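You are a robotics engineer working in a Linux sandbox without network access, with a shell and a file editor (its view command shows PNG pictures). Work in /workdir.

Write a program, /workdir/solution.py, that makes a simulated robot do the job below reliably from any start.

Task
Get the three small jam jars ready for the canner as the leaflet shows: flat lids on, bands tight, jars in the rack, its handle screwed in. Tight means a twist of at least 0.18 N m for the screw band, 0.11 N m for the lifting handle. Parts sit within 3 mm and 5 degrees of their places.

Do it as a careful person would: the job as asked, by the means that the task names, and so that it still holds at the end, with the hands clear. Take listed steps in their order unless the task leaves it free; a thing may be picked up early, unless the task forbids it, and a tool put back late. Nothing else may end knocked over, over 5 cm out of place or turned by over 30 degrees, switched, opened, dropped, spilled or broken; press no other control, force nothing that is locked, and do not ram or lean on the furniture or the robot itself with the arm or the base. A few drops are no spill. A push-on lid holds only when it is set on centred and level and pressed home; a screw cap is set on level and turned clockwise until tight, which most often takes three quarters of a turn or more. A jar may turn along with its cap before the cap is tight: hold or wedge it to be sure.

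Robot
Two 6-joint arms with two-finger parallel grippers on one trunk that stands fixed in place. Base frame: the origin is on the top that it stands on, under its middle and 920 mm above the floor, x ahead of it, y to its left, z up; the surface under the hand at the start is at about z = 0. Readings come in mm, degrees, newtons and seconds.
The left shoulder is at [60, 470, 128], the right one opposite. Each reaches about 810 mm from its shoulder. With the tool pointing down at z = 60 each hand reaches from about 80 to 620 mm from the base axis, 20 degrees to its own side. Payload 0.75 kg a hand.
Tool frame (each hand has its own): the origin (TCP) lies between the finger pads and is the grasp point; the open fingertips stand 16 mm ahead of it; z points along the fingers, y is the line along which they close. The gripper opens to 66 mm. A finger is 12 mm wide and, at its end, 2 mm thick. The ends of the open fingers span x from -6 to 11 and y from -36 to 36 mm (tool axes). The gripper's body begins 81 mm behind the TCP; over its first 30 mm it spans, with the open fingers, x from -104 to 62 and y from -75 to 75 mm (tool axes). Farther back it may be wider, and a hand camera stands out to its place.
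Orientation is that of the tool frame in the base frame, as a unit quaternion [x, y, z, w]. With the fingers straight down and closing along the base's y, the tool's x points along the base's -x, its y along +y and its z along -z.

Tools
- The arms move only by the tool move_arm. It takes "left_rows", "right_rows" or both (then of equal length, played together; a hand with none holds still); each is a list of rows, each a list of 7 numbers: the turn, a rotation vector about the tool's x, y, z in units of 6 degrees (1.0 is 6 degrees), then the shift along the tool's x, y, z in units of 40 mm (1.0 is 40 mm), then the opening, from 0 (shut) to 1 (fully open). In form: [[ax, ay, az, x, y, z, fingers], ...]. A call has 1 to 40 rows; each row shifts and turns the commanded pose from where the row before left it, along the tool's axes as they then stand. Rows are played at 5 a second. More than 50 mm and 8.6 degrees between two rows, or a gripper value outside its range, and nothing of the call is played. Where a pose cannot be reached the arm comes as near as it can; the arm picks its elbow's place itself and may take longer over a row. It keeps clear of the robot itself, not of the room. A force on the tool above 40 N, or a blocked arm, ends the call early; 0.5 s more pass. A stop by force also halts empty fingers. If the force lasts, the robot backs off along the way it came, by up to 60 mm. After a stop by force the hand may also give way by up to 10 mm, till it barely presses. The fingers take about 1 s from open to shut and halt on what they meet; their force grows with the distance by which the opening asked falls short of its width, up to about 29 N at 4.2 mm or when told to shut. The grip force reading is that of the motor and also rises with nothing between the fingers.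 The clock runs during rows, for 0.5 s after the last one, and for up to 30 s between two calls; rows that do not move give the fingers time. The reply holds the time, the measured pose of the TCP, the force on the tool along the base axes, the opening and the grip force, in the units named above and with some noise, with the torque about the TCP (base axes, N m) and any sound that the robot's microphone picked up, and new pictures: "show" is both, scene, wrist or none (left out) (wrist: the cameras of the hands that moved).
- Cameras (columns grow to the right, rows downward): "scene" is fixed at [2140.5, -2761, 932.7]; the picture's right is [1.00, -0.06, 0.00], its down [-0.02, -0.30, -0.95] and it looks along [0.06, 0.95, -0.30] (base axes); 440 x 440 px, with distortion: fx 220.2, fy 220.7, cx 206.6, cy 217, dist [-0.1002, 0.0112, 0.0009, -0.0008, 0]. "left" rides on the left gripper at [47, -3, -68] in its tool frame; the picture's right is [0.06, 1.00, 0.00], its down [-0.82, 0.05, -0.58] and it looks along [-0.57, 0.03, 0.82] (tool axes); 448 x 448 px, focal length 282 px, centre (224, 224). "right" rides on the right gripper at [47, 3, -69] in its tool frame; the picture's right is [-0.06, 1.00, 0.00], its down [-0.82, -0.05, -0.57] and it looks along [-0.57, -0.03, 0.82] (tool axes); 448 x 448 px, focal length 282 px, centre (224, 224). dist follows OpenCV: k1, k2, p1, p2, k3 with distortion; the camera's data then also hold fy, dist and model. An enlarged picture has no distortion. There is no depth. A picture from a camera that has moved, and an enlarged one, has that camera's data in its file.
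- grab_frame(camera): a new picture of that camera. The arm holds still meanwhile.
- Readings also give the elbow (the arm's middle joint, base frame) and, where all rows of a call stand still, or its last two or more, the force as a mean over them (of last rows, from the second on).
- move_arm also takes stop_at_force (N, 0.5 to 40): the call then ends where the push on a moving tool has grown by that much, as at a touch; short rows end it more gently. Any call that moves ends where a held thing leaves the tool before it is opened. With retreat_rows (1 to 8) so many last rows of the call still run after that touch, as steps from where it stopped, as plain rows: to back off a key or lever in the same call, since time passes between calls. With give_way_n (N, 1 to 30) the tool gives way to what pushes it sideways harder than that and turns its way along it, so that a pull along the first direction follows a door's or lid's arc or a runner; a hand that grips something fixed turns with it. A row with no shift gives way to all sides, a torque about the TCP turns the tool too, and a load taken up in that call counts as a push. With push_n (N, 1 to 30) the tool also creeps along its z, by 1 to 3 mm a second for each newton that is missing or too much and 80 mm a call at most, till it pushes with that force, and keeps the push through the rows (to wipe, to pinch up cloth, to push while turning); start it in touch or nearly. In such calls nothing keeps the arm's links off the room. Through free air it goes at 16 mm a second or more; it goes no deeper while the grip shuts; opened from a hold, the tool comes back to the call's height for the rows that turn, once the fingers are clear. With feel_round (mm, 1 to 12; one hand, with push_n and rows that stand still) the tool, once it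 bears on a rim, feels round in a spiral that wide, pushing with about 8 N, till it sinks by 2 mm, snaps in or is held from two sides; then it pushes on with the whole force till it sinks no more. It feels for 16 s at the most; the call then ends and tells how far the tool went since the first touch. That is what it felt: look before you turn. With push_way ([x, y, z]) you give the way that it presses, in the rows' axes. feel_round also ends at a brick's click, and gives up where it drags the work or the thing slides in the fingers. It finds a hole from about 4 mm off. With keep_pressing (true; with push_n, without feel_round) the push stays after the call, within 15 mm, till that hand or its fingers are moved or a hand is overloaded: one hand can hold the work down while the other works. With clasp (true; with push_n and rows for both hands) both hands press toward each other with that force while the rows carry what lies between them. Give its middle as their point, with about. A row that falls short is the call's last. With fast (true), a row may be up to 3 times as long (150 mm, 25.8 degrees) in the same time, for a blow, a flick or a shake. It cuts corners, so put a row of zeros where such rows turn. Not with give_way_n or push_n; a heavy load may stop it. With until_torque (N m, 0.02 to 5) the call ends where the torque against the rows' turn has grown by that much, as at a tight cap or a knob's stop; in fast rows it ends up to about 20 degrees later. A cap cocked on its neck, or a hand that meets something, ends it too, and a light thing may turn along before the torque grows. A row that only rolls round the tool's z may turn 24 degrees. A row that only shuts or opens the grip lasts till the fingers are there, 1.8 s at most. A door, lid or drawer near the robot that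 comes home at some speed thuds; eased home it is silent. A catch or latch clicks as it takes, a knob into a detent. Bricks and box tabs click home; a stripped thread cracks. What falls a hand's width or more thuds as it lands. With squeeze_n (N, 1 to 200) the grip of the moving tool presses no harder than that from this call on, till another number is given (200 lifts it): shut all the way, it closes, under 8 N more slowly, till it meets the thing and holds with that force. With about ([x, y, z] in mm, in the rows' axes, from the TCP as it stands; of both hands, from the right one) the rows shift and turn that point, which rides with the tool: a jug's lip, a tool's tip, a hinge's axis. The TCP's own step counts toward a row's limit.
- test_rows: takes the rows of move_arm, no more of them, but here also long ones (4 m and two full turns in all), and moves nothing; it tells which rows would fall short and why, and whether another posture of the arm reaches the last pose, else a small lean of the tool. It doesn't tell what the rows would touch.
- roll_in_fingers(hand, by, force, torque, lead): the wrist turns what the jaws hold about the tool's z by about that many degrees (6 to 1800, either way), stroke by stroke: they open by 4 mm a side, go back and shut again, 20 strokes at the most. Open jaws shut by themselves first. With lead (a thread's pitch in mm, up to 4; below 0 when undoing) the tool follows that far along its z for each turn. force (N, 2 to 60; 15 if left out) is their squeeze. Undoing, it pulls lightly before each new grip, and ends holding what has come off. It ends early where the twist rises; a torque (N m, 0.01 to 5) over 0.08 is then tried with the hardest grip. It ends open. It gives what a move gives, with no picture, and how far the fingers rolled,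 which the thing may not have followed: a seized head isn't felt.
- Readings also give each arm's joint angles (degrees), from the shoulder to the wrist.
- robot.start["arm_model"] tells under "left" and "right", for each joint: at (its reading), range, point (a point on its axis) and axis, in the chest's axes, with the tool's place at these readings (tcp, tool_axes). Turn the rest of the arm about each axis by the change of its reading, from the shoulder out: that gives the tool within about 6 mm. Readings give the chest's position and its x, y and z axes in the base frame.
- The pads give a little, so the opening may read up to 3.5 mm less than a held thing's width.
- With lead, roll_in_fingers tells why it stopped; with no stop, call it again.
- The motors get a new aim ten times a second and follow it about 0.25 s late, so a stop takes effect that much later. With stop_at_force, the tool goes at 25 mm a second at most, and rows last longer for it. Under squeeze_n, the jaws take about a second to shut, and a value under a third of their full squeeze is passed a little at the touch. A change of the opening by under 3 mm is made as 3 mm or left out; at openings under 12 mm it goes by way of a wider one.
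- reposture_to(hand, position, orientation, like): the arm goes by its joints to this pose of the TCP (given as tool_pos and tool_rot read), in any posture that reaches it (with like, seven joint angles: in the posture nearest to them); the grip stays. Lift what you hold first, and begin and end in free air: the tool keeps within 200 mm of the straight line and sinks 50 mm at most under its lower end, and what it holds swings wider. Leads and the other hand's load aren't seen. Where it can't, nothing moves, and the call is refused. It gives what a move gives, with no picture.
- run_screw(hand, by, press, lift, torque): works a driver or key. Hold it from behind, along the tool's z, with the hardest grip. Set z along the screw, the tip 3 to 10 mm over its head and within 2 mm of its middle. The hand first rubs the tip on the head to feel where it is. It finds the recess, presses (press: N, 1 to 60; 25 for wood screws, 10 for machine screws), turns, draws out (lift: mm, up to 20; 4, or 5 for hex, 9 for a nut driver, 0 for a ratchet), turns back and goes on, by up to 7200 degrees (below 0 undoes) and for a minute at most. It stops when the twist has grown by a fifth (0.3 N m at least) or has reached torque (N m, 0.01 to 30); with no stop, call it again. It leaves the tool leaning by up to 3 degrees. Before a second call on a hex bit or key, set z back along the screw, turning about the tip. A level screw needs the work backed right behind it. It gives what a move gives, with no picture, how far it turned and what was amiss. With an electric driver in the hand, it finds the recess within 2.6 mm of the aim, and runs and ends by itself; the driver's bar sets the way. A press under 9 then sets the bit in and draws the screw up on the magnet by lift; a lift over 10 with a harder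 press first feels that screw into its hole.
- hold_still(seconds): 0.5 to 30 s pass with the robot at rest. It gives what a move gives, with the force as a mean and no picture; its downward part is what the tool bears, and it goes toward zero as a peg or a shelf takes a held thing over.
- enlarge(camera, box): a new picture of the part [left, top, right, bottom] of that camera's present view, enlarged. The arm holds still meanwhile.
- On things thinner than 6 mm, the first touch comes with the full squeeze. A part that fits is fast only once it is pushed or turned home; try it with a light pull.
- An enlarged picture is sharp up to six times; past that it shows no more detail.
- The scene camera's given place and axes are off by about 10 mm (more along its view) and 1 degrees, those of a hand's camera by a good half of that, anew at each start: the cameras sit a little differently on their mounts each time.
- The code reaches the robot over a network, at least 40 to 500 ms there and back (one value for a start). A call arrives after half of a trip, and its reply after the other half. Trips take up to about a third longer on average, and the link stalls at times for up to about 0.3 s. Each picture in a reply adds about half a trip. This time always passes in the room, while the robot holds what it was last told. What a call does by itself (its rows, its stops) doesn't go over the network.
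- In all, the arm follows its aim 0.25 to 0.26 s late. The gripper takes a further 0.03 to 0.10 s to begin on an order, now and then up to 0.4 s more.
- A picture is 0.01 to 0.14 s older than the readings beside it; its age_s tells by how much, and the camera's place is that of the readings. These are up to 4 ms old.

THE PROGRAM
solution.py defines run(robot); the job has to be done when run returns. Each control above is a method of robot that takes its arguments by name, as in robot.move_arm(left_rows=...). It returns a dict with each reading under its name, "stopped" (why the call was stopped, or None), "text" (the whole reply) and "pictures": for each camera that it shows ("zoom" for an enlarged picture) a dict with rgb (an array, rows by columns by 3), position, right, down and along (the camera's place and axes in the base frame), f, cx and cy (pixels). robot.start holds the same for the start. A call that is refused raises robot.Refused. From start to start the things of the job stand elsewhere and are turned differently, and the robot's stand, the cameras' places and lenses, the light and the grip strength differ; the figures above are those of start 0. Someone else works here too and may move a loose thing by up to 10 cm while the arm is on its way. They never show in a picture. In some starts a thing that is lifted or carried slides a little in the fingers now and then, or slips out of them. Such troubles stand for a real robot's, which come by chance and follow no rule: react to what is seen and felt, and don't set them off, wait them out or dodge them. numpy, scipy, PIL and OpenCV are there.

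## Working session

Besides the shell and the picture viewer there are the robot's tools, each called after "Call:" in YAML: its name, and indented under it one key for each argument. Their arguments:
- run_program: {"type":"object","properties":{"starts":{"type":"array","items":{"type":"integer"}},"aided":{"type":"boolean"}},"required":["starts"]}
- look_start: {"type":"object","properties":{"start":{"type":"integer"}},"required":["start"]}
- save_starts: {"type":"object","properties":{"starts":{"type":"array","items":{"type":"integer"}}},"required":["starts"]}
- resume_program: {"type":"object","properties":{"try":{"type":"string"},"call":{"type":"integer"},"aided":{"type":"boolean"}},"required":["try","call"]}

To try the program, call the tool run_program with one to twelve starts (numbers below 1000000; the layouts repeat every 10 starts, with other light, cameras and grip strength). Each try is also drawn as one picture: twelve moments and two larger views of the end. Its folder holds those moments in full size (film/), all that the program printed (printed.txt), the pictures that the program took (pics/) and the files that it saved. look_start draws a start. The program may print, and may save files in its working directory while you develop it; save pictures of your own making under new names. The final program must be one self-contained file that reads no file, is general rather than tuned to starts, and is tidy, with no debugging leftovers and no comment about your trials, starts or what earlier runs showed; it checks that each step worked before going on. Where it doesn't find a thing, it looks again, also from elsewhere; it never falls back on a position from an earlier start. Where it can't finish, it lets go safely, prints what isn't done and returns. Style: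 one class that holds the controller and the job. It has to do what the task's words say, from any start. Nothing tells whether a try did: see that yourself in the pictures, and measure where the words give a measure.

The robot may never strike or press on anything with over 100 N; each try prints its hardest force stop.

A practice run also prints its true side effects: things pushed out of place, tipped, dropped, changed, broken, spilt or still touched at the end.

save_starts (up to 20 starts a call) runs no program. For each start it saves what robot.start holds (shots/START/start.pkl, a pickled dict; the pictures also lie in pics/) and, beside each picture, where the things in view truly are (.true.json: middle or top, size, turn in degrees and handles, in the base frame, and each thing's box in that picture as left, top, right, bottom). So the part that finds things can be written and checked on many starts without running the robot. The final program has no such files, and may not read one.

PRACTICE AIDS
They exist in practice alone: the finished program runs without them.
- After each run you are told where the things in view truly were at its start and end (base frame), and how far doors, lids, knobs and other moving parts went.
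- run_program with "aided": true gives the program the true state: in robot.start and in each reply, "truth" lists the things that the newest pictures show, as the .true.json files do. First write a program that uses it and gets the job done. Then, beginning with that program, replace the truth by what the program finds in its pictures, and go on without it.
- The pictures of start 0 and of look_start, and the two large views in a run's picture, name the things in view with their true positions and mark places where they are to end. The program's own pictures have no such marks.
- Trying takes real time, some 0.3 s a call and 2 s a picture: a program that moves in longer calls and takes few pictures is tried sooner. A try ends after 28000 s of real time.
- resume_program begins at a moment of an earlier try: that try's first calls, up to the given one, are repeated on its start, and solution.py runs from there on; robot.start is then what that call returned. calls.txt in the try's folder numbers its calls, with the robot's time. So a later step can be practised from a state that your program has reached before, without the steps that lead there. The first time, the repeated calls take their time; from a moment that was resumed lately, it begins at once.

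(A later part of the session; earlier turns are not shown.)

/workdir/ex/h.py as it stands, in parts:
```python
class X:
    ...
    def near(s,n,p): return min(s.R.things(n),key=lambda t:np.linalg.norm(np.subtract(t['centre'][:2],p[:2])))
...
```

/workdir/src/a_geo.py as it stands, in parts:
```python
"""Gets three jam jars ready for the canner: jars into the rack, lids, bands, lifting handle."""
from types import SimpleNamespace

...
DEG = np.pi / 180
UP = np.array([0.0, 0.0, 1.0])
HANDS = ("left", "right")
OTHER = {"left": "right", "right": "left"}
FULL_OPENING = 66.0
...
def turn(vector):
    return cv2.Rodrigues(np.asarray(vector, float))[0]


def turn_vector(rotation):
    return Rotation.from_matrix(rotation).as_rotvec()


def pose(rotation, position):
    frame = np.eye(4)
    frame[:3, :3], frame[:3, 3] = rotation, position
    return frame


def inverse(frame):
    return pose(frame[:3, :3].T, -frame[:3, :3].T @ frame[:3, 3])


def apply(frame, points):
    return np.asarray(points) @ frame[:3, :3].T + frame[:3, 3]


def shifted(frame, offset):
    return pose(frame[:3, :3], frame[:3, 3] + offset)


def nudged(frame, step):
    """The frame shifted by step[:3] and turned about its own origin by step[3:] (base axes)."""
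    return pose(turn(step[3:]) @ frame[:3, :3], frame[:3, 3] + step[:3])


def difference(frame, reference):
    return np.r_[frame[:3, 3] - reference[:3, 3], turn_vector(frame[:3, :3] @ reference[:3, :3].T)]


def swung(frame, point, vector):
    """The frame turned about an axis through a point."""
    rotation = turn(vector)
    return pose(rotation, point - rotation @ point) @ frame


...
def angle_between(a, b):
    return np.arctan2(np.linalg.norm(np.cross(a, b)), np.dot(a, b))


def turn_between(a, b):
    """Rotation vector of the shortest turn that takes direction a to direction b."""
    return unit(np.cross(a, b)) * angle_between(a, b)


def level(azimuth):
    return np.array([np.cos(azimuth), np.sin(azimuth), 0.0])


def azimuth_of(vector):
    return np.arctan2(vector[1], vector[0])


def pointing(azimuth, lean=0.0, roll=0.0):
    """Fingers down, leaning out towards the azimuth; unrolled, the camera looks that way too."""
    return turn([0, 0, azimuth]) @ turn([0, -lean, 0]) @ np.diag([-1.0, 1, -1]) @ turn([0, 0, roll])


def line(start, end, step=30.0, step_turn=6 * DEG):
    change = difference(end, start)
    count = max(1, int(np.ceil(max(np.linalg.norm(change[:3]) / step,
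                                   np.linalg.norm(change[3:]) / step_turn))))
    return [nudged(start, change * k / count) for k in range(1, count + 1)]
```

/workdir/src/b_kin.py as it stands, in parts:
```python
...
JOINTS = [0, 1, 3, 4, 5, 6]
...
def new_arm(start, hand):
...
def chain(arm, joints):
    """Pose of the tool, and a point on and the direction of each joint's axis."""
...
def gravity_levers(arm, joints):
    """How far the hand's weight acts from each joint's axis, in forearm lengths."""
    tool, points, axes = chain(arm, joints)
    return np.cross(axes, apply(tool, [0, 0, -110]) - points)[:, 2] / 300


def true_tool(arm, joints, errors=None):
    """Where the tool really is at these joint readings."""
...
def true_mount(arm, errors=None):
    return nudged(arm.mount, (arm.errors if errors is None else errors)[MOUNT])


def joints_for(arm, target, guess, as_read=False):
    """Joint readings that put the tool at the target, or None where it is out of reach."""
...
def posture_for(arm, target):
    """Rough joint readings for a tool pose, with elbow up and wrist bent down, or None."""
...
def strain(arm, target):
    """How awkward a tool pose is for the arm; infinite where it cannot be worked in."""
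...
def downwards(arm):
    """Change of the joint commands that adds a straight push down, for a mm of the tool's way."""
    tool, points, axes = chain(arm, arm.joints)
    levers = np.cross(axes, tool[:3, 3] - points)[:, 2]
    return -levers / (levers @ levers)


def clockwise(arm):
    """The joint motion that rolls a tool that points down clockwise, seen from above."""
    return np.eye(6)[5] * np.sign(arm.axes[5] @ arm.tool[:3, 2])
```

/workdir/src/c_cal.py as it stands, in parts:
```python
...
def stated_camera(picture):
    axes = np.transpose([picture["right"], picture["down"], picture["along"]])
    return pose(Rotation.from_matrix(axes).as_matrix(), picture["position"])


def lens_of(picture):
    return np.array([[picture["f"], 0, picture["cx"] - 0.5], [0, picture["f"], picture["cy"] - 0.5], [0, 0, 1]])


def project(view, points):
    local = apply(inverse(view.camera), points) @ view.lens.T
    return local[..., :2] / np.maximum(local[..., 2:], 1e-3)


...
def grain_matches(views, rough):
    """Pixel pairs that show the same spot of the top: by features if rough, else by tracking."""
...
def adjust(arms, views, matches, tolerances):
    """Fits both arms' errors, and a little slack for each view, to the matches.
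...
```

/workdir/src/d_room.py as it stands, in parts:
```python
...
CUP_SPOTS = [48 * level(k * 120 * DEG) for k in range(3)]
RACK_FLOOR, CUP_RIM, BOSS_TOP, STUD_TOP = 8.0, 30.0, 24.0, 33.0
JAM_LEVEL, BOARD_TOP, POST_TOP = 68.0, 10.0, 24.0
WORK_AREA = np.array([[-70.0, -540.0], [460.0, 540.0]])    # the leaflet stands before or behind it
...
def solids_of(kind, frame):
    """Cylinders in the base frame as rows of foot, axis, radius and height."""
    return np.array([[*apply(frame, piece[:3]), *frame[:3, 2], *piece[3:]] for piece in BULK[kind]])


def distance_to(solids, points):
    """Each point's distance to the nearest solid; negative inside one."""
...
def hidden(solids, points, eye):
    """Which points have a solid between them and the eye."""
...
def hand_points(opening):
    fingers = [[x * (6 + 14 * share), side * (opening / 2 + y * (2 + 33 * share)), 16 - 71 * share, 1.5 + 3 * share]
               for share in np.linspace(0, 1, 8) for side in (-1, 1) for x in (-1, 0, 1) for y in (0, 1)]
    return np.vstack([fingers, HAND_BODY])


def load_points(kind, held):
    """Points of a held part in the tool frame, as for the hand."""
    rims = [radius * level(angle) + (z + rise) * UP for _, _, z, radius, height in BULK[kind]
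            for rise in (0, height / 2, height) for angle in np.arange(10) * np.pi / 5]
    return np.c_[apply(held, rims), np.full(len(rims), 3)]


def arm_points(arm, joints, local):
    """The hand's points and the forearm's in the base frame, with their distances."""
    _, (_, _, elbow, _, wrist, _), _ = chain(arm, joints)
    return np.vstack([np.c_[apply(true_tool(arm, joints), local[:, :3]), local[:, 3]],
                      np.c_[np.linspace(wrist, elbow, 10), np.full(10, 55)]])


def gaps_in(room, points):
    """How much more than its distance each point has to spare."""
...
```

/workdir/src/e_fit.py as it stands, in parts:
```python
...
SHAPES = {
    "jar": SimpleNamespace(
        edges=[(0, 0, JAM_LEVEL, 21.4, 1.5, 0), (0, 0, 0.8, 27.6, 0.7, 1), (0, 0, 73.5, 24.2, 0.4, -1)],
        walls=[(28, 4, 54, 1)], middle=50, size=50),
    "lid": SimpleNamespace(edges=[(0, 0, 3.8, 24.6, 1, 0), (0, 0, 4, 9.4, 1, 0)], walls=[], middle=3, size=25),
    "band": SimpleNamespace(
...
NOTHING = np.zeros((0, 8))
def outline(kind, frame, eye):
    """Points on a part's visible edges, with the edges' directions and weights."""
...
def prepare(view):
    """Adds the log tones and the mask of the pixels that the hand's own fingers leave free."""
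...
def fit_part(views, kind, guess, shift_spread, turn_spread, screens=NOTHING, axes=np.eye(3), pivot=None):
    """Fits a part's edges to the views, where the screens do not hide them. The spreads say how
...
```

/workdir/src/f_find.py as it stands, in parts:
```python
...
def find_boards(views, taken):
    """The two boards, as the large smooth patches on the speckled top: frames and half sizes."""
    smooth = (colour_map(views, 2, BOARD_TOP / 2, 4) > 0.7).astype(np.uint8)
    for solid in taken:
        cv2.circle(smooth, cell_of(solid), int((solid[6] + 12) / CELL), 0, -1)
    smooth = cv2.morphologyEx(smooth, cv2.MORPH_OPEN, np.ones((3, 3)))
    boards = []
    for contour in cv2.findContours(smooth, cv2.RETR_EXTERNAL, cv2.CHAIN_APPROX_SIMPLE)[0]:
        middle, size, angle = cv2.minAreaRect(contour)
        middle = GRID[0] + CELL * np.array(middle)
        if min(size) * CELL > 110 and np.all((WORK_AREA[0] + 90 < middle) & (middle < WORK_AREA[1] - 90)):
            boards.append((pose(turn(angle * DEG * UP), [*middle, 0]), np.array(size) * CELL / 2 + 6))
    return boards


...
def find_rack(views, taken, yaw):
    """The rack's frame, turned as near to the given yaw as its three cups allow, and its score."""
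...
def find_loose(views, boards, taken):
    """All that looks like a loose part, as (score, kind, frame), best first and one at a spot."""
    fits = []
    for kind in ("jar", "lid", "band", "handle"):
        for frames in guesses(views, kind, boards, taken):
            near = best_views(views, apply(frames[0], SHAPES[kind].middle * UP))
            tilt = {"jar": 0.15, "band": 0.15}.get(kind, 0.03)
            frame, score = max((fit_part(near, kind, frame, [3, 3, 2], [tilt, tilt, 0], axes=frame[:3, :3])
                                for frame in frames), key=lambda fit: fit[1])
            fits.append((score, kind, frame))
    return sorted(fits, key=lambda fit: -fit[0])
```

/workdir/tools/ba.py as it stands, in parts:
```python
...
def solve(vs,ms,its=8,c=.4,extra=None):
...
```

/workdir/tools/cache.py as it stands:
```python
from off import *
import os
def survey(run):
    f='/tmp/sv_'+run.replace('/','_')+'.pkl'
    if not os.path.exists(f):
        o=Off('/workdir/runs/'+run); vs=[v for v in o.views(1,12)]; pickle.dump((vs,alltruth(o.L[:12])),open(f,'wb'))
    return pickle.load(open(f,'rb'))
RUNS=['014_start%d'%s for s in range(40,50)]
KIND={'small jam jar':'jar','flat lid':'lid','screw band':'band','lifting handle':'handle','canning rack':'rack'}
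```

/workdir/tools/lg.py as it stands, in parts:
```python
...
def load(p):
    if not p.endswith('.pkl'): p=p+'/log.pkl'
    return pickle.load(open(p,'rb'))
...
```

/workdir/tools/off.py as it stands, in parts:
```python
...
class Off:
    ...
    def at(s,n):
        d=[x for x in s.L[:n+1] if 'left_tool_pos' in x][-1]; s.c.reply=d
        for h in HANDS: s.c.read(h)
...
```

```bash
cd /workdir; cat > src/m_ctl.py <<'E'
# ---------------------------------------------------------------- controller and job

# How far a joint rests behind its command by friction, and how far gravity pulls it off.
FRICTION_LAG = np.array([0.12, 0.8, 0.22, 0.03, 0.06, 0.05]) * DEG
GRAVITY_LAG = np.array([0, 0.75, 0.33, 0, 0, 0]) * DEG
# Reach, azimuth inwards, height, lean, roll and side tilt (degrees) of the look round, and of rest.
SURVEY = np.array([(200, 5, 330, -8, 0, 0), (190, 45, 330, -8, 0, 0), (190, 90, 330, -8, 0, 0),
                   (300, 78, 300, 0, 0, 0), (320, 55, 250, 5, -15, 14), (340, 35, 310, -14, -50, 0),
                   (310, 35, 250, 0, 60, -12), (300, 45, 290, 15, 150, 0), (270, 55, 300, 0, 70, 0)])
OTHER_SURVEYS = np.array([(0, 0, 0, 0, 0, 0), (15, -12, 10, 6, 12, 0), (-10, 10, 25, -5, -12, 0)])
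REST = (250, 15, 300)
# How each part is taken: the height on it that lies at a depth in the tool, the opening before
# and with it, the way back to clear it, how far it is lifted, how far over its seat it enters,
# and how far over its seat it is let go.
GRASPS = {
    "jar": SimpleNamespace(height=48, depth=0, open=66, width=54.5, back=49, rise=90, entry=27, release=-1),
    "lid": SimpleNamespace(height=3, depth=12, open=62, width=47.6, back=9, rise=40, entry=7, release=2),
    "band": SimpleNamespace(height=11, depth=8, open=66, width=55.1, back=17, rise=40, entry=12, release=-1.5),
    "handle": SimpleNamespace(height=116, depth=0, open=48, width=29.8, back=34, rise=75, entry=10, release=-2),
}
# What each part goes on, and how high over that its foot comes to rest before any screwing.
SEATS = {"jar": ("rack", RACK_FLOOR), "lid": ("jar", 74.0), "band": ("jar", 72.3), "handle": ("rack", 28.5)}
# Pitch, and the height of the foot over what it is screwed to when it is down.
THREADS = {"band": (4.5, 66.0), "handle": (1.1, BOSS_TOP)}
TWIST = {"band": 0.32, "handle": 0.28}    # N m beyond the wrist's friction: half as much again as asked, and more
SEEN = 0.4                                # least score of a fit that is believed


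class Setback(Exception):
    """A step did not go as planned."""


def holding(kind, lean):
    """Where a part lies in the tool frame when the fingers take it at a lean to its axis."""
    grasp = GRASPS[kind]
    return inverse(pose(pointing(0, lean), grasp.height * UP) @ pose(np.eye(3), -grasp.depth * UP))


def backed(tool, distance):
    return shifted(tool, -distance * tool[:3, 2])


def tilt_of(frame):
    return angle_between(frame[:3, 2], UP)


def middle_of(part):
    return apply(part.frame, SHAPES[part.kind].middle * UP)


class Canner:
    def __init__(self, robot):
        self.robot, self.reply = robot, robot.start
        self.arms = {hand: new_arm(robot.start, hand) for hand in HANDS}
        for hand, arm in self.arms.items():
            self.read(hand)
            arm.command, arm.lag = arm.joints, np.zeros((2, 6))
            arm.opening, arm.load, arm.resting = FULL_OPENING, None, False
        self.body = np.vstack([solids_of("trunk", np.eye(4))] + [
            solids_of("arm foot", pose(np.eye(3), arm.shoulder * [1, 1, 0])) for arm in self.arms.values()])
        self.rack, self.parts, self.boards, self.stands = None, [], [], NOTHING

    # ------------------------------------------------------------ moving

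    def call(self, control, **arguments):
        reply = getattr(self.robot, control)(**arguments)
        if "left_tool_pos" in reply:
            self.reply = reply
            for hand in HANDS:
                self.read(hand)
        return reply

    def read(self, hand):
        """Takes over the joint readings, refined by the reading of the tool's place."""
        arm = self.arms[hand]
        joints = np.array(self.reply[hand + "_joint angles"])[JOINTS] * DEG
        read = pose(chain(arm, joints)[0][:3, :3], self.reply[hand + "_tool_pos"])
        finer = joints_for(arm, read, joints, as_read=True)
        arm.joints = joints if finer is None else finer

    def tool(self, hand):
        return true_tool(self.arms[hand], self.arms[hand].joints)

    def play(self, commands, **options):
        """Plays a list of joint commands for each hand that moves. Tells whether the twist rose."""
        rows = {}
        for hand, path in commands.items():
            arm = self.arms[hand]
            frames = [chain(arm, joints)[0] for joints in [arm.command, *path]]
            rows[hand] = [[*(turn_vector(step[:3, :3]) / (6 * DEG)).tolist(), *(step[:3, 3] / 40).tolist(),
                           arm.opening / FULL_OPENING]
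                          for step in (inverse(a) @ b for a, b in zip(frames, frames[1:]))]
        count = max(map(len, rows.values()))
        for hand in rows:
            rows[hand] += [[0] * 6 + rows[hand][-1][6:]] * (count - len(rows[hand]))
        for first in range(0, count, 40):
            stopped = self.call("move_arm", **{hand + "_rows": rows[hand][first:first + 40] for hand in rows},
                                **options)["stopped"]
            for hand, path in commands.items():
                self.arms[hand].command = self.arms[hand].joints if stopped else path[:first + 40][-1]
            if stopped and "torque grew" not in stopped:
                raise Setback(stopped)
            if stopped:
                return True
        return False

    def anchor(self, hand, joints):
        """Goes to a posture by absolute command, so that the commanded pose is known."""
        frame = chain(self.arms[hand], joints)[0]
        self.call("reposture_to", hand=hand, position=frame[:3, 3].tolist(),
                  orientation=Rotation.from_matrix(frame[:3, :3]).as_quat().tolist(),
                  like=np.insert(joints / DEG, 2, 0).tolist())
        self.arms[hand].command = joints

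    def posture(self, hand, target):
        arm = self.arms[hand]
        rough = posture_for(arm, target)
        joints = None if rough is None else joints_for(arm, target, rough)
        if joints is None:
            raise Setback("a pose is out of reach")
        return joints

    def sweep(self, hand, start, goal):
        """Postures from the start to the goal, one a row, easing in and out."""
        arm, count = self.arms[hand], 2
        while True:
            path = start + (1 - np.cos(np.linspace(0, np.pi, count + 1)))[:, None] / 2 * (goal - start)
            frames = [chain(arm, joints)[0] for joints in path]
            steps = np.array([difference(b, a) for a, b in zip(frames, frames[1:])])
            excess = max(np.linalg.norm(steps[:, :3], axis=1).max() / 30,
                         np.linalg.norm(steps[:, 3:], axis=1).max() / (6.5 * DEG))
            if excess <= 1:
                return list(path[1:])
            count = int(np.ceil(count * excess))

    def lead(self, hand, path):
        """Commands that make the joints follow a path in spite of friction and gravity,
        and the way in which each joint goes last."""
        arm = self.arms[hand]
        commands, before, way = [], arm.joints, np.zeros(6)
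        for joints in path:
            moving = np.abs(joints - before) > 0.05 * DEG
            way, before = np.where(moving, np.sign(joints - before), way), np.where(moving, joints, before)
            learnt = arm.lag.mean(0) + way * (arm.lag[0] - arm.lag[1]) / 2
            commands.append(joints + way * FRICTION_LAG + GRAVITY_LAG * gravity_levers(arm, joints) + learnt)
        return commands, way

    def drive(self, hand, path, free=True, **options):
        """Takes the joints along a path. In free air, learns from how far short they stop."""
        arm, start = self.arms[hand], self.arms[hand].joints
        commands, way = self.lead(hand, path)
        arm.resting = False
        self.play({hand: commands + commands[-1:]}, **options)
        miss = np.clip(path[-1] - arm.joints, -0.5 * DEG, 0.5 * DEG)
        if free:
            gain = np.where(np.abs(arm.joints - start) > 0.03 * DEG, 0.3, 0.6)
            arm.lag = np.clip(arm.lag + np.array([way > 0, way < 0]) * gain * miss, -DEG, DEG)

    def glide(self, hand, target, step=12.0, free=True):
        """A straight move that slows down towards its end."""
        arm, start = self.arms[hand], self.tool(hand)
        change = difference(target, start)
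        count = np.ceil(1.5 * max(np.linalg.norm(change[:3]) / step, np.linalg.norm(change[3:]) / (5 * DEG), 0.5))
        path = [arm.joints]
        for share in np.sin(np.linspace(0, np.pi / 2, int(count) + 1)[1:]):
            path.append(joints_for(arm, nudged(start, change * share), path[-1]))
            if path[-1] is None:
                raise Setback("a pose is out of reach")
        self.drive(hand, path[1:], free)

    def settle(self, hand, target, tolerance, point=(0, 0, 0)):
        """Corrects until a point of the tool rests at its place in the target pose. The last
        millimetre is made up by the wrist, whose joints stick least."""
        arm = self.arms[hand]
        for attempt in range(8):
            tool = self.tool(hand)
            miss = apply(target, point) - apply(tool, point)
            aside, askew = np.linalg.norm(miss[:2]), angle_between(tool[:3, 2], target[:3, 2])
            if aside < tolerance and abs(miss[2]) < 1.5 * tolerance and askew < DEG:
                return
            if aside < 1.8 and abs(miss[2]) < 1.5 * tolerance and askew < 0.7 * DEG and tilt_of(tool) > 120 * DEG:
                _, points, axes = chain(arm, arm.joints)
                slope = np.cross(axes[3:5], apply(tool, point) - points[3:5])[:, :2].T
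                self.drive(hand, [arm.joints + np.r_[0, 0, 0, np.linalg.solve(slope, miss[:2]), 0]])
            else:
                self.glide(hand, target)
        if np.linalg.norm(apply(target, point) - apply(self.tool(hand), point)) > 3.5:
            raise Setback("the hand is held off its place")

    def relax(self, hand):
        """Stops pressing and twisting, and stays."""
        self.drive(hand, [self.arms[hand].joints])

    def grip(self, hand, opening):
        arm = self.arms[hand]
        arm.opening = opening
        self.play({hand: [arm.command] * 4})

    def grips(self, hand, kind):
        return abs(self.reply[hand + "_opening"] - GRASPS[kind].width) < 3.2

    # ------------------------------------------------------------ planning

    def solids(self, without=()):
        return np.vstack([self.body, self.stands] + [
            solids_of(part.kind, part.frame) for part in self.parts
            if not any(part is other for other in [*without, *(arm.load for arm in self.arms.values())])])

    def shape_of(self, hand):
        """The points of the hand with what it holds."""
        arm = self.arms[hand]
        if arm.load is None:
            return hand_points(arm.opening)
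        return np.vstack([hand_points(GRASPS[arm.load.kind].width), load_points(arm.load.kind, arm.held)])

    def room(self, without=(), other=None):
        """What a hand has to keep clear of: all but the given parts, and the other hand if named."""
        points = arm_points(self.arms[other], self.arms[other].joints, self.shape_of(other)) if other else []
        return SimpleNamespace(solids=self.solids(without), boards=self.boards, other=points)

    def crowding(self, hand, tool, local, room):
        """The cost of a tool pose by how near things are; infinite where they are too near."""
        arm = self.arms[hand]
        joints = posture_for(arm, tool)
        points = arm_points(arm, joints, local)
        points[:len(local), :3] = apply(tool, local[:, :3])
        gaps = gaps_in(room, points)
        return np.inf if gaps.min() < 0 else 0.25 * np.log1p(np.exp(-gaps / 3).sum() * 3)

    def best_pose(self, hand, kind, held, frame, room, back, rise):
        """The cost and the tool pose of the best way round to have a part at the frame, such that
        the hand can also go back along its fingers and straight up from there."""
        arm, local, options = self.arms[hand], hand_points(GRASPS[kind].open), []
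        downhill = azimuth_of(frame[2, :2])
        for spin in downhill + np.arange(0, 360, 10) * DEG:
            tool = frame @ pose(turn(spin * UP), np.zeros(3)) @ inverse(held)
            ways = [backed(tool, back), shifted(tool, rise * UP)]
            if abs(tool[2, 1]) > 0.33 or np.isinf(cost := strain(arm, tool)):
                continue
            cost = max(cost, *(strain(arm, way) for way in ways)) + 12 * tool[2, 1] ** 2
            if np.isfinite(cost):
                options.append((cost + self.crowding(hand, tool, local, room), tool, ways))
        for cost, tool, ways in sorted(options, key=lambda option: option[0]):
            passed = [nudged(tool, share * difference(way, tool)) for way in ways for share in (0.3, 0.6, 1)]
            if np.isfinite(cost) and all(np.isfinite(self.crowding(hand, step, local, room)) for step in passed):
                return cost, tool
        return np.inf, None

    def pose_at(self, hand, part, held, frame):
        grasp = GRASPS[part.kind]
        return self.best_pose(hand, part.kind, held, frame, self.room(self.stack_of(frame, part)),
                              grasp.back + 25, grasp.rise)

    def stack_of(self, frame, part):
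        """The part, and the jar and lid that it sits on when it is at the frame."""
        return [part] + [other for other in self.parts if other.kind in ("jar", "lid")
                         and np.linalg.norm(other.frame[:2, 3] - frame[:2, 3]) < 15]

    def plan_transfer(self, part, seat, hands=HANDS):
        """The hand and the hold with which to take a part to its seat, or None."""
        if tilt_of(part.frame) > 50 * DEG:
            leans = (45, 55, 35, 65, -45, -55, -35, -65)
        else:
            leans = (0, 10, 20) if part.kind in ("lid", "band") else (0, 10, 20, 30, 40, 50)
        best, plan = np.inf, None
        for lean in leans:
            for hand in hands:
                held, cost = holding(part.kind, lean * DEG), abs(lean - leans[0]) / 35
                for frame in (part.frame, seat):
                    cost += self.pose_at(hand, part, held, frame)[0] if cost < best else 0
                if cost < best:
                    best, plan = cost, (hand, held)
        return plan

    def raised(self, hand, joints, rise):
        """The posture with the tool that much higher, drawn in as far as the reach needs."""
        arm = self.arms[hand]
        tool = true_tool(arm, joints)
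        for pull in np.arange(0, 2.1, 0.25) * rise:
            higher = shifted(tool, rise * UP - pull * level(azimuth_of(tool[:3, 3] - arm.shoulder)))
            if np.isfinite(strain(arm, higher)):
                return posture_for(arm, higher)
        return joints

    def travel(self, hand, target, alone=True):
        """Takes the hand to a pose by a way that is free, with the other one at rest unless it helps."""
        if alone:
            self.rest(OTHER[hand])
        arm, goal = self.arms[hand], self.posture(hand, target)
        room, local = self.room(other=OTHER[hand]), self.shape_of(hand)

        def spare(joints):
            return gaps_in(room, arm_points(arm, joints, local)).min()

        routes, ends = [[goal]], (spare(arm.joints), spare(goal))
        for rise in (40, 90, 150):
            first, last = (self.raised(hand, joints, rise) for joints in (arm.joints, goal))
            routes += [[first, goal], [last, goal], [first, last, goal]]
        routes.append([first, self.posture(hand, self.outlook(hand, *REST)), last, goal])
        best, chosen = -np.inf, None
        for route in routes:
            path = np.vstack([self.sweep(hand, *leg) for leg in zip([arm.joints] + route, route)])
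            steps = [np.linalg.norm((path - end) * [450, 450, 350, 200, 200, 80], axis=1) for end in (arm.joints, goal)]
            wanted = np.min([end - 3 + 0.15 * step for end, step in zip(ends, steps)] + [15 + 0 * steps[0]], 0)
            worst = min(spare(joints) - least for joints, least in zip(path, wanted))
            if worst > best:
                best, chosen = worst, path
            if worst >= 0:
                break
        if best < -14:
            raise Setback("no free way for the %s hand" % hand)
        self.drive(hand, chosen)

    def rest(self, hand):
        if not self.arms[hand].resting:
            self.travel(hand, self.outlook(hand, *REST), alone=False)
            self.arms[hand].resting = True

    # ------------------------------------------------------------ looking

    def view_of(self, hand, picture):
        arm = self.arms[hand]
        joints = joints_for(arm, stated_camera(picture) @ inverse(arm.mount), arm.joints, as_read=True)
        joints = arm.joints if joints is None else joints
        tool = true_tool(arm, joints)
        return prepare(SimpleNamespace(
            hand=hand, rgb=np.ascontiguousarray(picture["rgb"], np.uint8), lens=lens_of(picture),
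            joints=joints, tool=tool, camera=tool @ true_mount(arm), opening=self.reply[hand + "_opening"]))

    def look(self, hand, point=None, radius=0.0):
        """A new view from the hand as it stands; enlarged round a point if one is given."""
        self.play({hand: [self.arms[hand].command]})
        if point is None:
            return self.view_of(hand, self.call("grab_frame", camera=hand)["pictures"][hand])
        arm = self.arms[hand]
        whole = SimpleNamespace(camera=self.tool(hand) @ true_mount(arm), lens=arm.lens)
        spots = project(whole, point + radius * np.vstack([np.eye(3), -np.eye(3)]) @ whole.camera[:3, :3].T)
        half = np.clip(np.ptp(spots, axis=0).max() / 2, 40, arm.frame_size / 2)
        middle = np.clip(spots.mean(0), half, arm.frame_size - half)
        box = np.r_[middle - half, middle + half].astype(int).tolist()
        return self.view_of(hand, self.call("enlarge", camera=hand, box=box)["pictures"]["zoom"])

    def outlook(self, hand, reach, azimuth, height, lean=0, roll=0, side=0):
        """A tool pose given from the hand's shoulder, mirrored for the left hand."""
        mirror = DEG if hand == "right" else -DEG
        place = self.arms[hand].shoulder * [1, 1, 0] + reach * level(azimuth * mirror) + height * UP
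        rotation = pointing(azimuth * mirror, lean * DEG) @ turn([side * mirror, 0, 0])
        return pose(rotation @ turn([0, 0, roll * mirror]), place)

    def survey(self, entries):
        """Views of the whole top from both hands."""
        views = []
        for entry in entries:
            goals = {hand: self.posture(hand, self.outlook(hand, *entry)) for hand in HANDS}
            self.play({hand: self.sweep(hand, self.arms[hand].command, goal) + [goal] * 2
                       for hand, goal in goals.items()}, show="wrist")
            views += [self.view_of(hand, self.reply["pictures"][hand]) for hand in HANDS]
        for arm in self.arms.values():
            arm.resting = False
        return views

    def calibrate(self):
        """Finds both arms' errors from how the top's grain lies in overlapping views."""
        for hand in HANDS:
            self.anchor(hand, self.posture(hand, self.outlook(hand, *SURVEY[0])))
        views = []
        for change in OTHER_SURVEYS:
            views += self.survey(SURVEY + change)
            adjust(self.arms, views, grain_matches(views, rough=True), [200, 60, 20, 6, 2, 1, 0.6])
            support = adjust(self.arms, views, grain_matches(views, rough=False), [1, 0.6, 0.4, 0.4])
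            if np.sum(support > 40) >= 2 * len(SURVEY) - 2:
                break
        for view in views:
            view.tool = view.camera @ inverse(true_mount(self.arms[view.hand]))
        return views

    def vantages(self, hand, part):
        """Two tool poses from which the camera sees a part well, from different sides."""
        arm, middle, local = self.arms[hand], middle_of(part), hand_points(FULL_OPENING) + [0, 0, 0, 12]
        room, screens, options = self.room(), self.screens(part), []
        nearest = 140 + 1.4 * SHAPES[part.kind].size
        for further, steep, swing in itertools.product((0, 50, 110), (78, 66, 54, 42), (0, -25, 25, -55, 55)):
            azimuth = azimuth_of(middle - arm.shoulder) + swing * DEG
            eye = middle + (nearest + further) * (UP * np.sin(steep * DEG) - level(azimuth) * np.cos(steep * DEG))
            rotation = pointing(azimuth, (75 - steep) * DEG)
            tool = pose(rotation, eye - rotation @ arm.mount[:3, 3])
            cost = strain(arm, tool) + further / 120 + ((66 - steep) / 35) ** 2
            if np.isfinite(cost) and np.isfinite(self.crowding(hand, tool, local, room)):
                unseen = hidden(screens, outline(part.kind, part.frame, eye)[0][::8], eye).mean()
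                options.append((cost + 4 * unseen, eye - middle, tool))
        pairs = [(a[0] + b[0] + 0.1 * max(0, 32 - angle_between(a[1], b[1]) / DEG), a, b)
                 for a, b in itertools.combinations(options, 2)]
        if not pairs:
            raise Setback("no view of the " + part.kind)
        return [option[2] for option in sorted(min(pairs, key=lambda pair: pair[0])[1:], key=lambda o: o[1][2])]

    def screens(self, part, frame=None):
        """The solids that may hide a part: all but itself and what it rests on or holds."""
        frame = part.frame if frame is None else frame
        solids = self.solids(self.stack_of(frame, part) if part.kind != "rack" else [part])
        return solids[distance_to(np.array([[*frame[:3, 3], *UP, 0, 0]]), solids[:, :3]) < 330]

    def locate(self, hand, part):
        """Looks closely at a part from two sides and takes over where it is."""
        self.arms[hand].opening = FULL_OPENING
        views = []
        for tool in self.vantages(hand, part):
            self.travel(hand, tool)
            views.append(self.look(hand, middle_of(part), SHAPES[part.kind].size + 18))
        frame, score = closer_fit(views, part.kind, part.frame, self.screens(part))
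        self.note("locate", part, frame, score, views)
        if score < SEEN:
            raise Setback("the %s is not where it was" % part.kind)
        self.move(part, frame)

    def move(self, part, frame):
        """Takes over a part's new place; what is on the rack goes with it."""
        for other in self.parts:
            if part is self.rack and other.place is not None:
                other.frame = frame @ inverse(part.frame) @ other.frame
        part.frame = frame

    def confirm(self, hand, part):
        """Looks at a part from just over it and takes over where it is."""
        view = self.look(hand)
        frame, score = fit_part([view], part.kind, part.frame, [2, 2, 0.2], [0, 0, 0], self.screens(part))
        self.note("confirm", part, frame, score, [view])
        if score < SEEN:
            raise Setback("the %s is not where it was" % part.kind)
        self.move(part, frame)

    def check_load(self, hand):
        """Looks at what the hand holds, for it may have slid. Returns the view."""
        arm, view = self.arms[hand], self.look(hand)
        kind = arm.load.kind
        if not self.grips(hand, kind):
            raise Setback("the %s is not in the fingers" % kind)
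        frame, score = fit_part([view], kind, view.tool @ arm.held, [2, 0.3, 2.5], [0.005, 0.08, 0],
                                axes=view.tool[:3, :3], pivot=GRASPS[kind].height)
        self.note("load", arm.load, frame, score, [view], view.tool @ arm.held)
        if score > SEEN:
            arm.held = inverse(view.tool) @ frame
        return view

    def note(self, *a):
        pass

    def take_stock(self, views):
        """Finds the rack, and the parts that are not yet in their places."""
        frame, score = find_rack(views, self.body, azimuth_of(self.rack.frame[:3, 0]) if self.rack else 0)
        if score < 0.3:
            raise Setback("the rack is not to be seen")
        if self.rack is None:
            self.rack = SimpleNamespace(kind="rack", frame=frame, place=None)
            self.boards = find_boards(views, np.vstack([self.body, solids_of("rack", frame)]))
        self.move(self.rack, frame)
        self.parts = [self.rack] + [part for part in self.parts if part.place is not None]
        for score, kind, frame in find_loose(views, self.boards, np.vstack([self.body, solids_of("rack", frame)[:1]])):
            part = SimpleNamespace(kind=kind, frame=frame, place=None, tight=False)
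            missing = (1 if kind == "handle" else 3) - sum(other.kind == kind for other in self.parts)
            if score > SEEN and missing and all(np.linalg.norm(middle_of(part) - middle_of(other)) > 25
                                                for other in self.parts):
                self.parts.append(part)
                if kind == "handle" or kind == "lid" and frame[2, 3] > POST_TOP - 5:
                    stand = solids_of("lid post" if kind == "lid" else "handle holder", frame)
                    self.stands = np.vstack([self.stands, stand])
        self.note("stock", None, None, 0, views)

E
cat > src/n_job.py <<'E'
    # ------------------------------------------------------------ taking and setting down

    def placed(self, kind, place):
        return next((part for part in self.parts if part.kind == kind and part.place == place), None)

    def base_of(self, kind, place):
        return self.rack if SEATS[kind][0] == "rack" else self.placed("jar", place)

    def seat(self, kind, place):
        """The frame in which a part rests when it has been set on."""
        spot = CUP_SPOTS[place] if kind == "jar" else np.zeros(3)
        return pose(np.eye(3), apply(self.base_of(kind, place).frame, spot + SEATS[kind][1] * UP))

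    def pick(self, hand, part, held):
        arm, grasp = self.arms[hand], GRASPS[part.kind]
        tool = self.pose_at(hand, part, held, part.frame)[1]
        if tool is None:
            raise Setback("no way to take the " + part.kind)
        arm.opening = grasp.open
        self.travel(hand, backed(tool, grasp.back + 25))
        self.take_hold(hand, part, tool)
        self.lift(hand, part, grasp.rise)

    def take_hold(self, hand, part, tool):
        """From over a part: makes sure of where it is, goes down and shuts the fingers on it."""
        grasp, before = GRASPS[part.kind], part.frame
        self.confirm(hand, part)
        tool = shifted(tool, part.frame[:3, 3] - before[:3, 3])
        self.glide(hand, backed(tool, grasp.back))
        self.settle(hand, backed(tool, grasp.back), 1.5)
        self.glide(hand, tool, 8)
        self.settle(hand, tool, 0.7)
        self.grip(hand, 0)
        if not self.grips(hand, part.kind):
            raise Setback("the fingers did not shut on the " + part.kind)

    def lift(self, hand, part, rise):
        arm, tool = self.arms[hand], self.tool(hand)
        held = inverse(tool) @ part.frame
        arm.load, arm.origin = part, part.frame
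        arm.held = shifted(held, -apply(held, GRASPS[part.kind].height * UP)[1] * np.array([0, 1, 0]))
        self.glide(hand, shifted(tool, rise * UP))
        if not self.grips(hand, part.kind):
            raise Setback("the %s did not come along" % part.kind)

    def over(self, hand, tool, frame):
        """The pose nearest to the given one in which the hand has its load at the frame."""
        held = self.arms[hand].held
        tool = swung(tool, tool[:3, 3], turn_between((tool @ held)[:3, 2], frame[:3, 2]))
        return shifted(tool, frame[:3, 3] - (tool @ held)[:3, 3])

    def carry(self, hand, frame):
        """Takes the load over a frame. Returns the tool pose for setting it down there."""
        arm = self.arms[hand]
        tool = self.pose_at(hand, arm.load, arm.held, frame)[1]
        if tool is None:
            raise Setback("no way to set down the " + arm.load.kind)
        self.travel(hand, shifted(tool, GRASPS[arm.load.kind].rise * UP))
        return tool

    def set_down(self, hand, tool, frame, grasp):
        """From over the frame: lowers the load on to it and lets go."""
        arm = self.arms[hand]
        self.glide(hand, shifted(self.over(hand, tool, frame), grasp.entry * UP))
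        self.check_load(hand)
        tool = self.over(hand, tool, frame)
        for attempt, aside in enumerate([np.zeros(3)] * 2 + [1.5 * level(k * 72 * DEG) for k in (0, 2, 4, 1, 3)]):
            entry = shifted(tool, aside + grasp.entry * UP)
            if attempt:
                self.glide(hand, entry)
            self.settle(hand, entry, 0.5, arm.held[:3, 3])
            self.glide(hand, shifted(tool, aside + grasp.release * UP), 3, free=False)
            short = (self.tool(hand) @ arm.held)[:3, 3] - frame[:3, 3]
            self.note("down", arm.load, self.tool(hand) @ arm.held, 0, [], frame)
            if short[2] < max(grasp.release, 0) + 2.5:
                break
        else:
            raise Setback("the %s does not go down into its place" % arm.load.kind)
        arm.load.frame = self.tool(hand) @ arm.held
        self.let_go(hand, arm.load.kind)

    def let_go(self, hand, kind):
        arm, grasp = self.arms[hand], GRASPS[kind]
        self.relax(hand)
        arm.load = None
        self.grip(hand, grasp.open)
        self.glide(hand, backed(self.tool(hand), grasp.back + 25))

    def sits(self, part, place):
        seat = self.seat(part.kind, place)
        off = part.frame[:3, 3] - seat[:3, 3]
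        return np.linalg.norm(off[:2]) < 2.6 and -8 < off[2] < 2.5 and tilt_of(part.frame) < 4 * DEG

    def mount(self, kind):
        """Takes a loose part of this kind to a free place, and sees that it sits there."""
        loose = [part for part in self.parts if part.kind == kind and part.place is None]
        if not loose:
            raise Setback("no %s is to be seen" % kind)
        crowd = np.mean([part.frame[:3, 3] for part in loose], 0)
        places = sorted((place for place in range(1 if kind == "handle" else 3) if not self.placed(kind, place)),
                        key=lambda place: -np.linalg.norm(self.seat(kind, place)[:3, 3] - crowd))
        loose.sort(key=lambda part: (tilt_of(part.frame) < 50 * DEG,
                                     np.linalg.norm(part.frame[:3, 3] - self.rack.frame[:3, 3])))
        for part, place in itertools.product(loose, places):
            if plan := self.plan_transfer(part, self.seat(kind, place)):
                break
        else:
            raise Setback("no %s can be taken to its place" % kind)
        hand, held = plan
        for _ in range(3):
            self.locate(hand, self.base_of(kind, place))
            self.locate(hand, part)
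            plan = self.plan_transfer(part, self.seat(kind, place), [hand])
            self.pick(hand, part, plan[1] if plan else held)
            tool = self.carry(hand, self.seat(kind, place))
            self.note("hover", self.rack, None, 0, [self.check_load(hand)])
            self.set_down(hand, tool, self.seat(kind, place), GRASPS[kind])
            self.locate(hand, part)
            if self.sits(part, place):
                part.place = place
                return
        raise Setback("the %s does not sit in its place" % kind)

    # ------------------------------------------------------------ screwing

    def plan_screwing(self, part):
        """The hand that can best turn a part from straight above, its first pose, and its stroke."""
        grasp, options = GRASPS[part.kind], []
        room, local = self.room(self.stack_of(part.frame, part)), hand_points(grasp.open)
        point = apply(part.frame, (grasp.height + grasp.depth) * UP)
        for hand, arm in self.arms.items():
            start, run = None, 0
            for roll in np.arange(-160, 161, 10) * DEG:
                tool = pose(pointing(azimuth_of(point - arm.shoulder), 0, roll), point)
                poses = [tool, backed(tool, grasp.back + 25)]
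                cost = strain(arm, backed(tool, 130 if part.kind == "band" else grasp.back + 25))
                if np.isfinite(cost) and all(np.isfinite(self.crowding(hand, p, local, room)) for p in poses):
                    start, run = (tool, 0) if start is None else (start, run + 10 * DEG)
                    options.append((np.linalg.norm(point - arm.shoulder) / 200 - run, hand, start, run))
                else:
                    start = None
        if not options or max(option[3] for option in options) < 60 * DEG:
            raise Setback("no room to turn the " + part.kind)
        return min(options, key=lambda option: option[0])[1:]

    def stroke(self, hand, angle, step, pitch=0.0, press=0.0, **options):
        """Turns clockwise by the wrist alone, following a thread down and pressing (by mm of the
        arm's give). Tells whether the twist rose."""
        arm = self.arms[hand]
        lower = joints_for(arm, shifted(self.tool(hand), -(0.5 + pitch * angle / (2 * np.pi)) * UP), arm.joints)
        change = angle * clockwise(arm) + (lower - arm.joints) * (pitch > 0)
        shares = np.linspace(0, 1, int(np.ceil(angle / step)) + 1)[1:, None]
        commands, _ = self.lead(hand, arm.joints + shares * change)
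        if press:
            down = downwards(arm)
            commands = self.lead(hand, arm.joints + press * down + shares * change)[0]
            self.play({hand: commands[:1] * 2})
        return self.play({hand: commands}, **options)

    def twist_reading(self, hand):
        return self.reply[hand + "_moment"][2]

    def tighten(self, hand, kind, friction, press=0.0):
        """Winds the wrist on in small steps. Tells whether the twist got as high as it should."""
        arm, firm = self.arms[hand], 0
        self.stroke(hand, 0.3 * DEG, DEG, press=press)
        for _ in range(30):
            twist = self.twist_reading(hand) - friction
            self.note("twist", None, None, twist, [])
            firm = firm + 1 if twist > TWIST[kind] else 0
            if firm == 2:
                return True
            step = 0 if firm else np.clip((TWIST[kind] + 0.04 - twist) * 3, 0.3, 1) * DEG
            self.play({hand: [arm.command + step * clockwise(arm)] * 2})
        return False

    def regrip(self, hand, part, tool):
        """Lets go of a part, rolls back to the tool pose's turn and takes it again at its middle."""
        grasp = GRASPS[part.kind]
        self.relax(hand)
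        sunk = self.tool(hand)[2, 3] - grasp.height - grasp.depth
        self.grip(hand, grasp.open)
        part.frame = pose(np.eye(3), [*part.frame[:2, 3], sunk])
        tool = pose(tool[:3, :3], apply(part.frame, (grasp.height + grasp.depth) * UP))
        self.drive(hand, self.sweep(hand, self.arms[hand].joints, self.posture(hand, tool)))
        self.confirm(hand, part)
        self.settle(hand, pose(tool[:3, :3], apply(part.frame, (grasp.height + grasp.depth) * UP)), 0.6)
        self.grip(hand, 0)
        if not self.grips(hand, part.kind):
            raise Setback("the fingers did not shut on the " + part.kind)

    def begin_screwing(self, part):
        hand, tool, angle = self.plan_screwing(part)
        grasp = GRASPS[part.kind]
        self.arms[hand].opening = grasp.open
        self.travel(hand, backed(tool, grasp.back + 25))
        self.take_hold(hand, part, tool)
        return hand, tool, angle

    def screw_handle(self, handle):
        """Screws the handle down. The hand presses the rack to the top, so that it stays put."""
        hand, tool, angle = self.begin_screwing(handle)
        pitch, home = THREADS["handle"]
        for _ in range(int(2600 * DEG / angle)):
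            rose = self.stroke(hand, angle - 30 * DEG, 3 * DEG, pitch, press=3, until_torque=0.12)
            self.note("stroke", handle, self.tool(hand), rose, [])
            if rose and self.tighten(hand, "handle", 0.04, press=3):
                break
            self.regrip(hand, handle, tool)
        else:
            raise Setback("the handle does not get tight")
        self.let_go(hand, "handle")
        self.locate(hand, self.rack)
        self.locate(hand, handle)
        if handle.frame[2, 3] - self.rack.frame[2, 3] > home + 2:
            raise Setback("the handle is not down")
        handle.tight = True

    def screw_band(self, band):
        """Runs a band down in the rack, where the jar then turns along, and tightens it in the air."""
        hand, tool, angle = self.begin_screwing(band)
        pitch = THREADS["band"][0]
        for _ in range(int(1100 * DEG / angle) + 1):
            top = self.tool(hand)[2, 3]
            self.stroke(hand, angle, 6 * DEG, pitch, press=2)
            sunk = top - self.tool(hand)[2, 3]
            self.note("stroke", band, self.tool(hand), sunk, [])
            self.regrip(hand, band, tool)
            if band.frame[2, 3] - self.placed("jar", band.place).frame[2, 3] < THREADS["band"][1] + 0.8:
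                break
            if sunk < 0.4 * pitch * angle / (2 * np.pi):
                break
        self.tighten_aloft(hand, band, tool, angle)

    def tighten_aloft(self, hand, band, tool, angle):
        """Lifts the jar by its band over its cup, holds it with the other hand and tightens."""
        helper, jar = OTHER[hand], self.placed("jar", band.place)
        arm, room, options = self.arms[hand], self.room(self.stack_of(band.frame, band)), []
        for rise, lean in itertools.product((115, 135, 155, 180), (90, 80)):
            held = inverse(pose(pointing(0, lean * DEG), 26 * UP))
            cost, side = self.best_pose(helper, "jar", held, shifted(jar.frame, rise * UP), room, 90, 0)
            options.append((cost + rise / 150 + strain(arm, backed(self.tool(hand), rise)), rise, side))
        cost, rise, side = min(options, key=lambda option: option[0])
        if np.isinf(cost):
            raise Setback("no room to hold a jar")
        low, start = self.tool(hand), jar.frame
        hanging = pose(np.eye(3), -THREADS["band"][1] * UP)
        self.lift(hand, band, rise)
        self.settle(hand, backed(low, rise), 1.0)
        self.check_load(hand)
        jar.frame = self.tool(hand) @ arm.held @ hanging
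        self.placed("lid", band.place).frame = shifted(jar.frame, 74 * UP)
        side = shifted(side, apply(jar.frame, 26 * UP) - side[:3, 3])
        self.arms[helper].opening = FULL_OPENING
        self.travel(helper, backed(side, 90), alone=False)
        self.note("aloft", jar, jar.frame, 0, [self.look(helper)])
        self.glide(helper, backed(side, 50))
        self.settle(helper, backed(side, 50), 1.5)
        self.glide(helper, side, 8)
        self.settle(helper, side, 0.9)
        self.grip(helper, 0)
        if not self.grips(helper, "jar"):
            raise Setback("the jar did not come along with its band")
        for _ in range(int(angle / (45 * DEG))):
            if self.stroke(hand, 38 * DEG, DEG, until_torque=0.08) and self.tighten(hand, "band", 0.04):
                band.tight = True
                break
        self.relax(hand)
        self.let_go(helper, "jar")
        self.check_load(hand)
        arm.held = arm.held @ hanging
        grasp = SimpleNamespace(entry=GRASPS["jar"].entry, release=-1)
        cup = self.seat("jar", band.place)
        tool = self.over(hand, self.tool(hand), cup)
        self.glide(hand, shifted(tool, grasp.entry * UP))
        self.settle(hand, shifted(tool, grasp.entry * UP), 0.8, arm.held[:3, 3])
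        self.glide(hand, shifted(tool, grasp.release * UP), 4, free=False)
        jar.frame = self.tool(hand) @ arm.held
        band.frame = jar.frame @ inverse(hanging)
        self.placed("lid", band.place).frame = shifted(jar.frame, 74 * UP)
        self.let_go(hand, "band")
        self.locate(hand, band)

    # ------------------------------------------------------------ the job

    def undone(self):
        """What is still to do, in the leaflet's order, as (words, action, argument)."""
        steps = []
        for kind, words in (("jar", "a jar into the rack"), ("lid", "a lid on to its jar"),
                            ("band", "a band on to its jar"), ("handle", "the handle on to the rack")):
            placed = [part for part in self.parts if part.kind == kind and part.place is not None]
            if kind in THREADS:
                action = self.screw_band if kind == "band" else self.screw_handle
                steps += [("the %s tight" % kind, action, part) for part in placed if not part.tight]
            steps += [(words, self.mount, kind)] * ((1 if kind == "handle" else 3) - len(placed))
        return steps

    def recover(self):
        """Sets down what is held and takes both hands out of the way."""
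        for hand in sorted(HANDS, key=lambda hand: self.arms[hand].load is not None):
            arm = self.arms[hand]
            if arm.load is not None and self.grips(hand, arm.load.kind):
                try:
                    self.set_down(hand, self.carry(hand, arm.origin), arm.origin, GRASPS[arm.load.kind])
                except Setback as setback:
                    print("Could not put back the %s: %s" % (arm.load.kind, setback))
            arm.load = None
            if not arm.resting:
                self.relax(hand)
                self.grip(hand, FULL_OPENING)
                for distance in (60, 30):
                    if np.isfinite(strain(arm, backed(self.tool(hand), distance))):
                        self.glide(hand, backed(self.tool(hand), distance))
                        break
                self.rest(hand)

    def work(self):
        views = self.calibrate()
        for attempt in range(1, 8):
            try:
                self.take_stock(views or self.survey(SURVEY + OTHER_SURVEYS[attempt % len(OTHER_SURVEYS)]))
                while steps := self.undone():
                    _, action, argument = steps[0]
                    action(argument)
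                break
            except Setback as setback:
                print("Setback:", setback)
                views = None
                self.recover()
        for hand in HANDS:
            self.rest(hand)
        for words, _, _ in self.undone():
            print("Not done:", words)


def run(robot):
    Canner(robot).work()
E
python3 - <<'E'
s=open('/workdir/src/a_geo.py').read()
s=s.replace('from types import','import itertools\nfrom types import')
i=s.index('def line(start'); s=s[:i]
open('/workdir/src/a_geo.py','w').write(s)
s=open('/workdir/src/b_kin.py').read()
open('/workdir/src/b_kin.py','w').write(s.rstrip('\n')+'\n\n\n')
s=open('/workdir/src/e_fit.py').read()
s+='''def closer_fit(views, kind, guess, screens):
    """The best fit near the guess. A jar or a band stands level unless a tilt fits clearly better."""
    if kind == "rack":
        return fit_part(views, kind, guess, [3, 3, 1], [0.003, 0.003, 0.05], screens)
    if angle_between(guess[:3, 2], UP) > 50 * DEG:
        return fit_part(views, kind, guess, [3, 3, 3], [0.1, 0.1, 0], screens, guess[:3, :3])
    middle = apply(guess, SHAPES[kind].middle * UP)
    upright = swung(guess, middle, turn_between(guess[:3, 2], UP))
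    fits = [fit_part(views, kind, upright, [3, 3, 2.5], [0.003, 0.003, 0], screens)]
    leans = [swung(upright, middle, 13 * DEG * level(k * 72 * DEG)) for k in range(5 * (kind != "handle"))]
    for start in [guess] + leans:
        frame, score = fit_part(views, kind, start, [3, 3, 2.5], [0.1, 0.1, 0], screens)
        fits.append((frame, score - 0.03))
    return max(fits, key=lambda fit: fit[1])


'''
open('/workdir/src/e_fit.py','w').write(s)
s=open('/workdir/src/f_find.py').read()
s=s.replace('''            fits.append((score, kind, frame))
''','''            if np.all((WORK_AREA[0] + 35 < frame[:2, 3]) & (frame[:2, 3] < WORK_AREA[1] - 10)):
                fits.append((score, kind, frame))
''')
s=s.replace("smooth = cv2.morphologyEx(smooth, cv2.MORPH_OPEN, np.ones((3, 3)))","smooth = cv2.morphologyEx(cv2.morphologyEx(smooth, cv2.MORPH_OPEN, np.ones((3, 3))), cv2.MORPH_CLOSE, np.ones((11, 11)))")
open('/workdir/src/f_find.py','w').write(s)
E
cat > tools/fake.py <<'E'
# kinematic dry run of the whole job on a stored survey (no physics, no pictures)
from cache import *
import time, traceback
class Dry(Canner):
    def play(s,commands,**o):
        for h,p in commands.items():
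            a=s.arms[h]; fr=[chain(a,q)[0] for q in [a.command,*p]]
            st=np.array([difference(y,x) for x,y in zip(fr,fr[1:])])
            assert np.linalg.norm(st[:,:3],axis=1).max()<50 and np.linalg.norm(st[:,3:],axis=1).max()<8.6*DEG,'row too long'
            a.command=a.joints=p[-1]; s.rows+=len(p)
        s.calls+=1; return 'until_torque' in o
    def lead(s,h,path): return list(path),np.zeros(6)
    def look(s,*a): s.pics+=1
    def grips(s,*a): return True
    def confirm(s,*a): s.pics+=1
    def check_load(s,*a): s.pics+=1
    def tighten(s,*a,**k): return True
    def locate(s,h,part):
        for t in s.vantages(h,part): s.travel(h,t); s.pics+=1
        if part.kind=='handle' and part.place is not None: part.frame=pose(np.eye(3),s.rack.frame[:3,3]+24*UP)
        if part.kind=='lid': part.frame=shifted(part.frame,-UP*(part.frame[2,3]>60))
    def pick(s,h,part,held):
        print('   pick',h,part.kind,part.frame[:3,3].round(),'lean %.0f'%(angle_between(held[:3,2],-UP)/DEG*np.sign(held[0,2]+1e-9)),end=' '); Canner.pick(s,h,part,held); print('q',(s.arms[h].joints/DEG).round())
    def let_go(s,h,k):
        if V or tilt_of(s.tool(h))<110*DEG: print('      let go',h,s.tool(h)[:3,3].round(),'q',(s.arms[h].joints/DEG).round())
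        Canner.let_go(s,h,k)
    def plan_screwing(s,p):
        r=Canner.plan_screwing(s,p); print('   screw',r[0],round(r[2]/DEG)); return r
    def recover(s): raise SystemExit
V=0
for run in sys.argv[1:]:
    vs,T=survey('014_start'+run); o=Off('../runs/014_start'+run); c=o.c; c.__class__=Dry; c.rows=c.calls=c.pics=0
    for v in vs: prepare(v)
    o.at(11)
    for a in c.arms.values(): a.command=a.joints
    print('==',run); t0=time.time(); c.take_stock(vs); print([(b[0][:2,3].round(),(2*b[1]).round()) for b in c.boards])
    for p in c.parts:
        if p.kind=='jar' and tilt_of(p.frame)<50*DEG:
            t=min([t for t in T if t['name']=='small jam jar'],key=lambda t:np.linalg.norm(t['centre'][:2]-p.frame[:2,3]))
            if t['tilt']==0: m=apply(p.frame,68*UP); p.frame=pose(np.eye(3),[*m[:2],t['centre'][2]-38])
        if p.kind in('band','lid') and tilt_of(p.frame)<6*DEG: p.frame=pose(np.eye(3),[*p.frame[:2,3],min((0,10,24),key=lambda z:abs(z-p.frame[2,3]))])
    try:
        while st:=c.undone(): st[0][1](st[0][2])
    except Exception as e: print(''.join(traceback.format_exc().splitlines(True)[-7:]))
    print('rows',c.rows,'calls',c.calls,'pics',c.pics,'cpu %.0f'%(time.time()-t0))
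E
cd tools; export OMP_NUM_THREADS=1; (python3 fake.py 46 > /tmp/a.txt 2>&1 &  python3 fake.py 49 > /tmp/b.txt 2>&1; wait); cat /tmp/a.txt /tmp/b.txt
```

```text
Traceback (most recent call last):
  File "/workdir/tools/fake.py", line 2, in <module>
    from cache import *
  File "/workdir/tools/cache.py", line 1, in <module>
    from off import *
  File "/workdir/tools/off.py", line 4, in <module>
    for f in sorted(glob.glob('/workdir/src/*.py')): exec(compile(open(f).read(),f,'exec'),globals())
                                                          ~~~~~~~^^^^^^^^^^^^^^^^^^^^^^^^^
  File "/workdir/src/n_job.py", line 3
    def placed(self, kind, place):
IndentationError: unexpected indent
Traceback (most recent call last):
  File "/workdir/tools/fake.py", line 2, in <module>
    from cache import *
  File "/workdir/tools/cache.py", line 1, in <module>
    from off import *
  File "/workdir/tools/off.py", line 4, in <module>
    for f in sorted(glob.glob('/workdir/src/*.py')): exec(compile(open(f).read(),f,'exec'),globals())
                                                          ~~~~~~~^^^^^^^^^^^^^^^^^^^^^^^^^
  File "/workdir/src/n_job.py", line 3
    def placed(self, kind, place):
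IndentationError: unexpected indent
```

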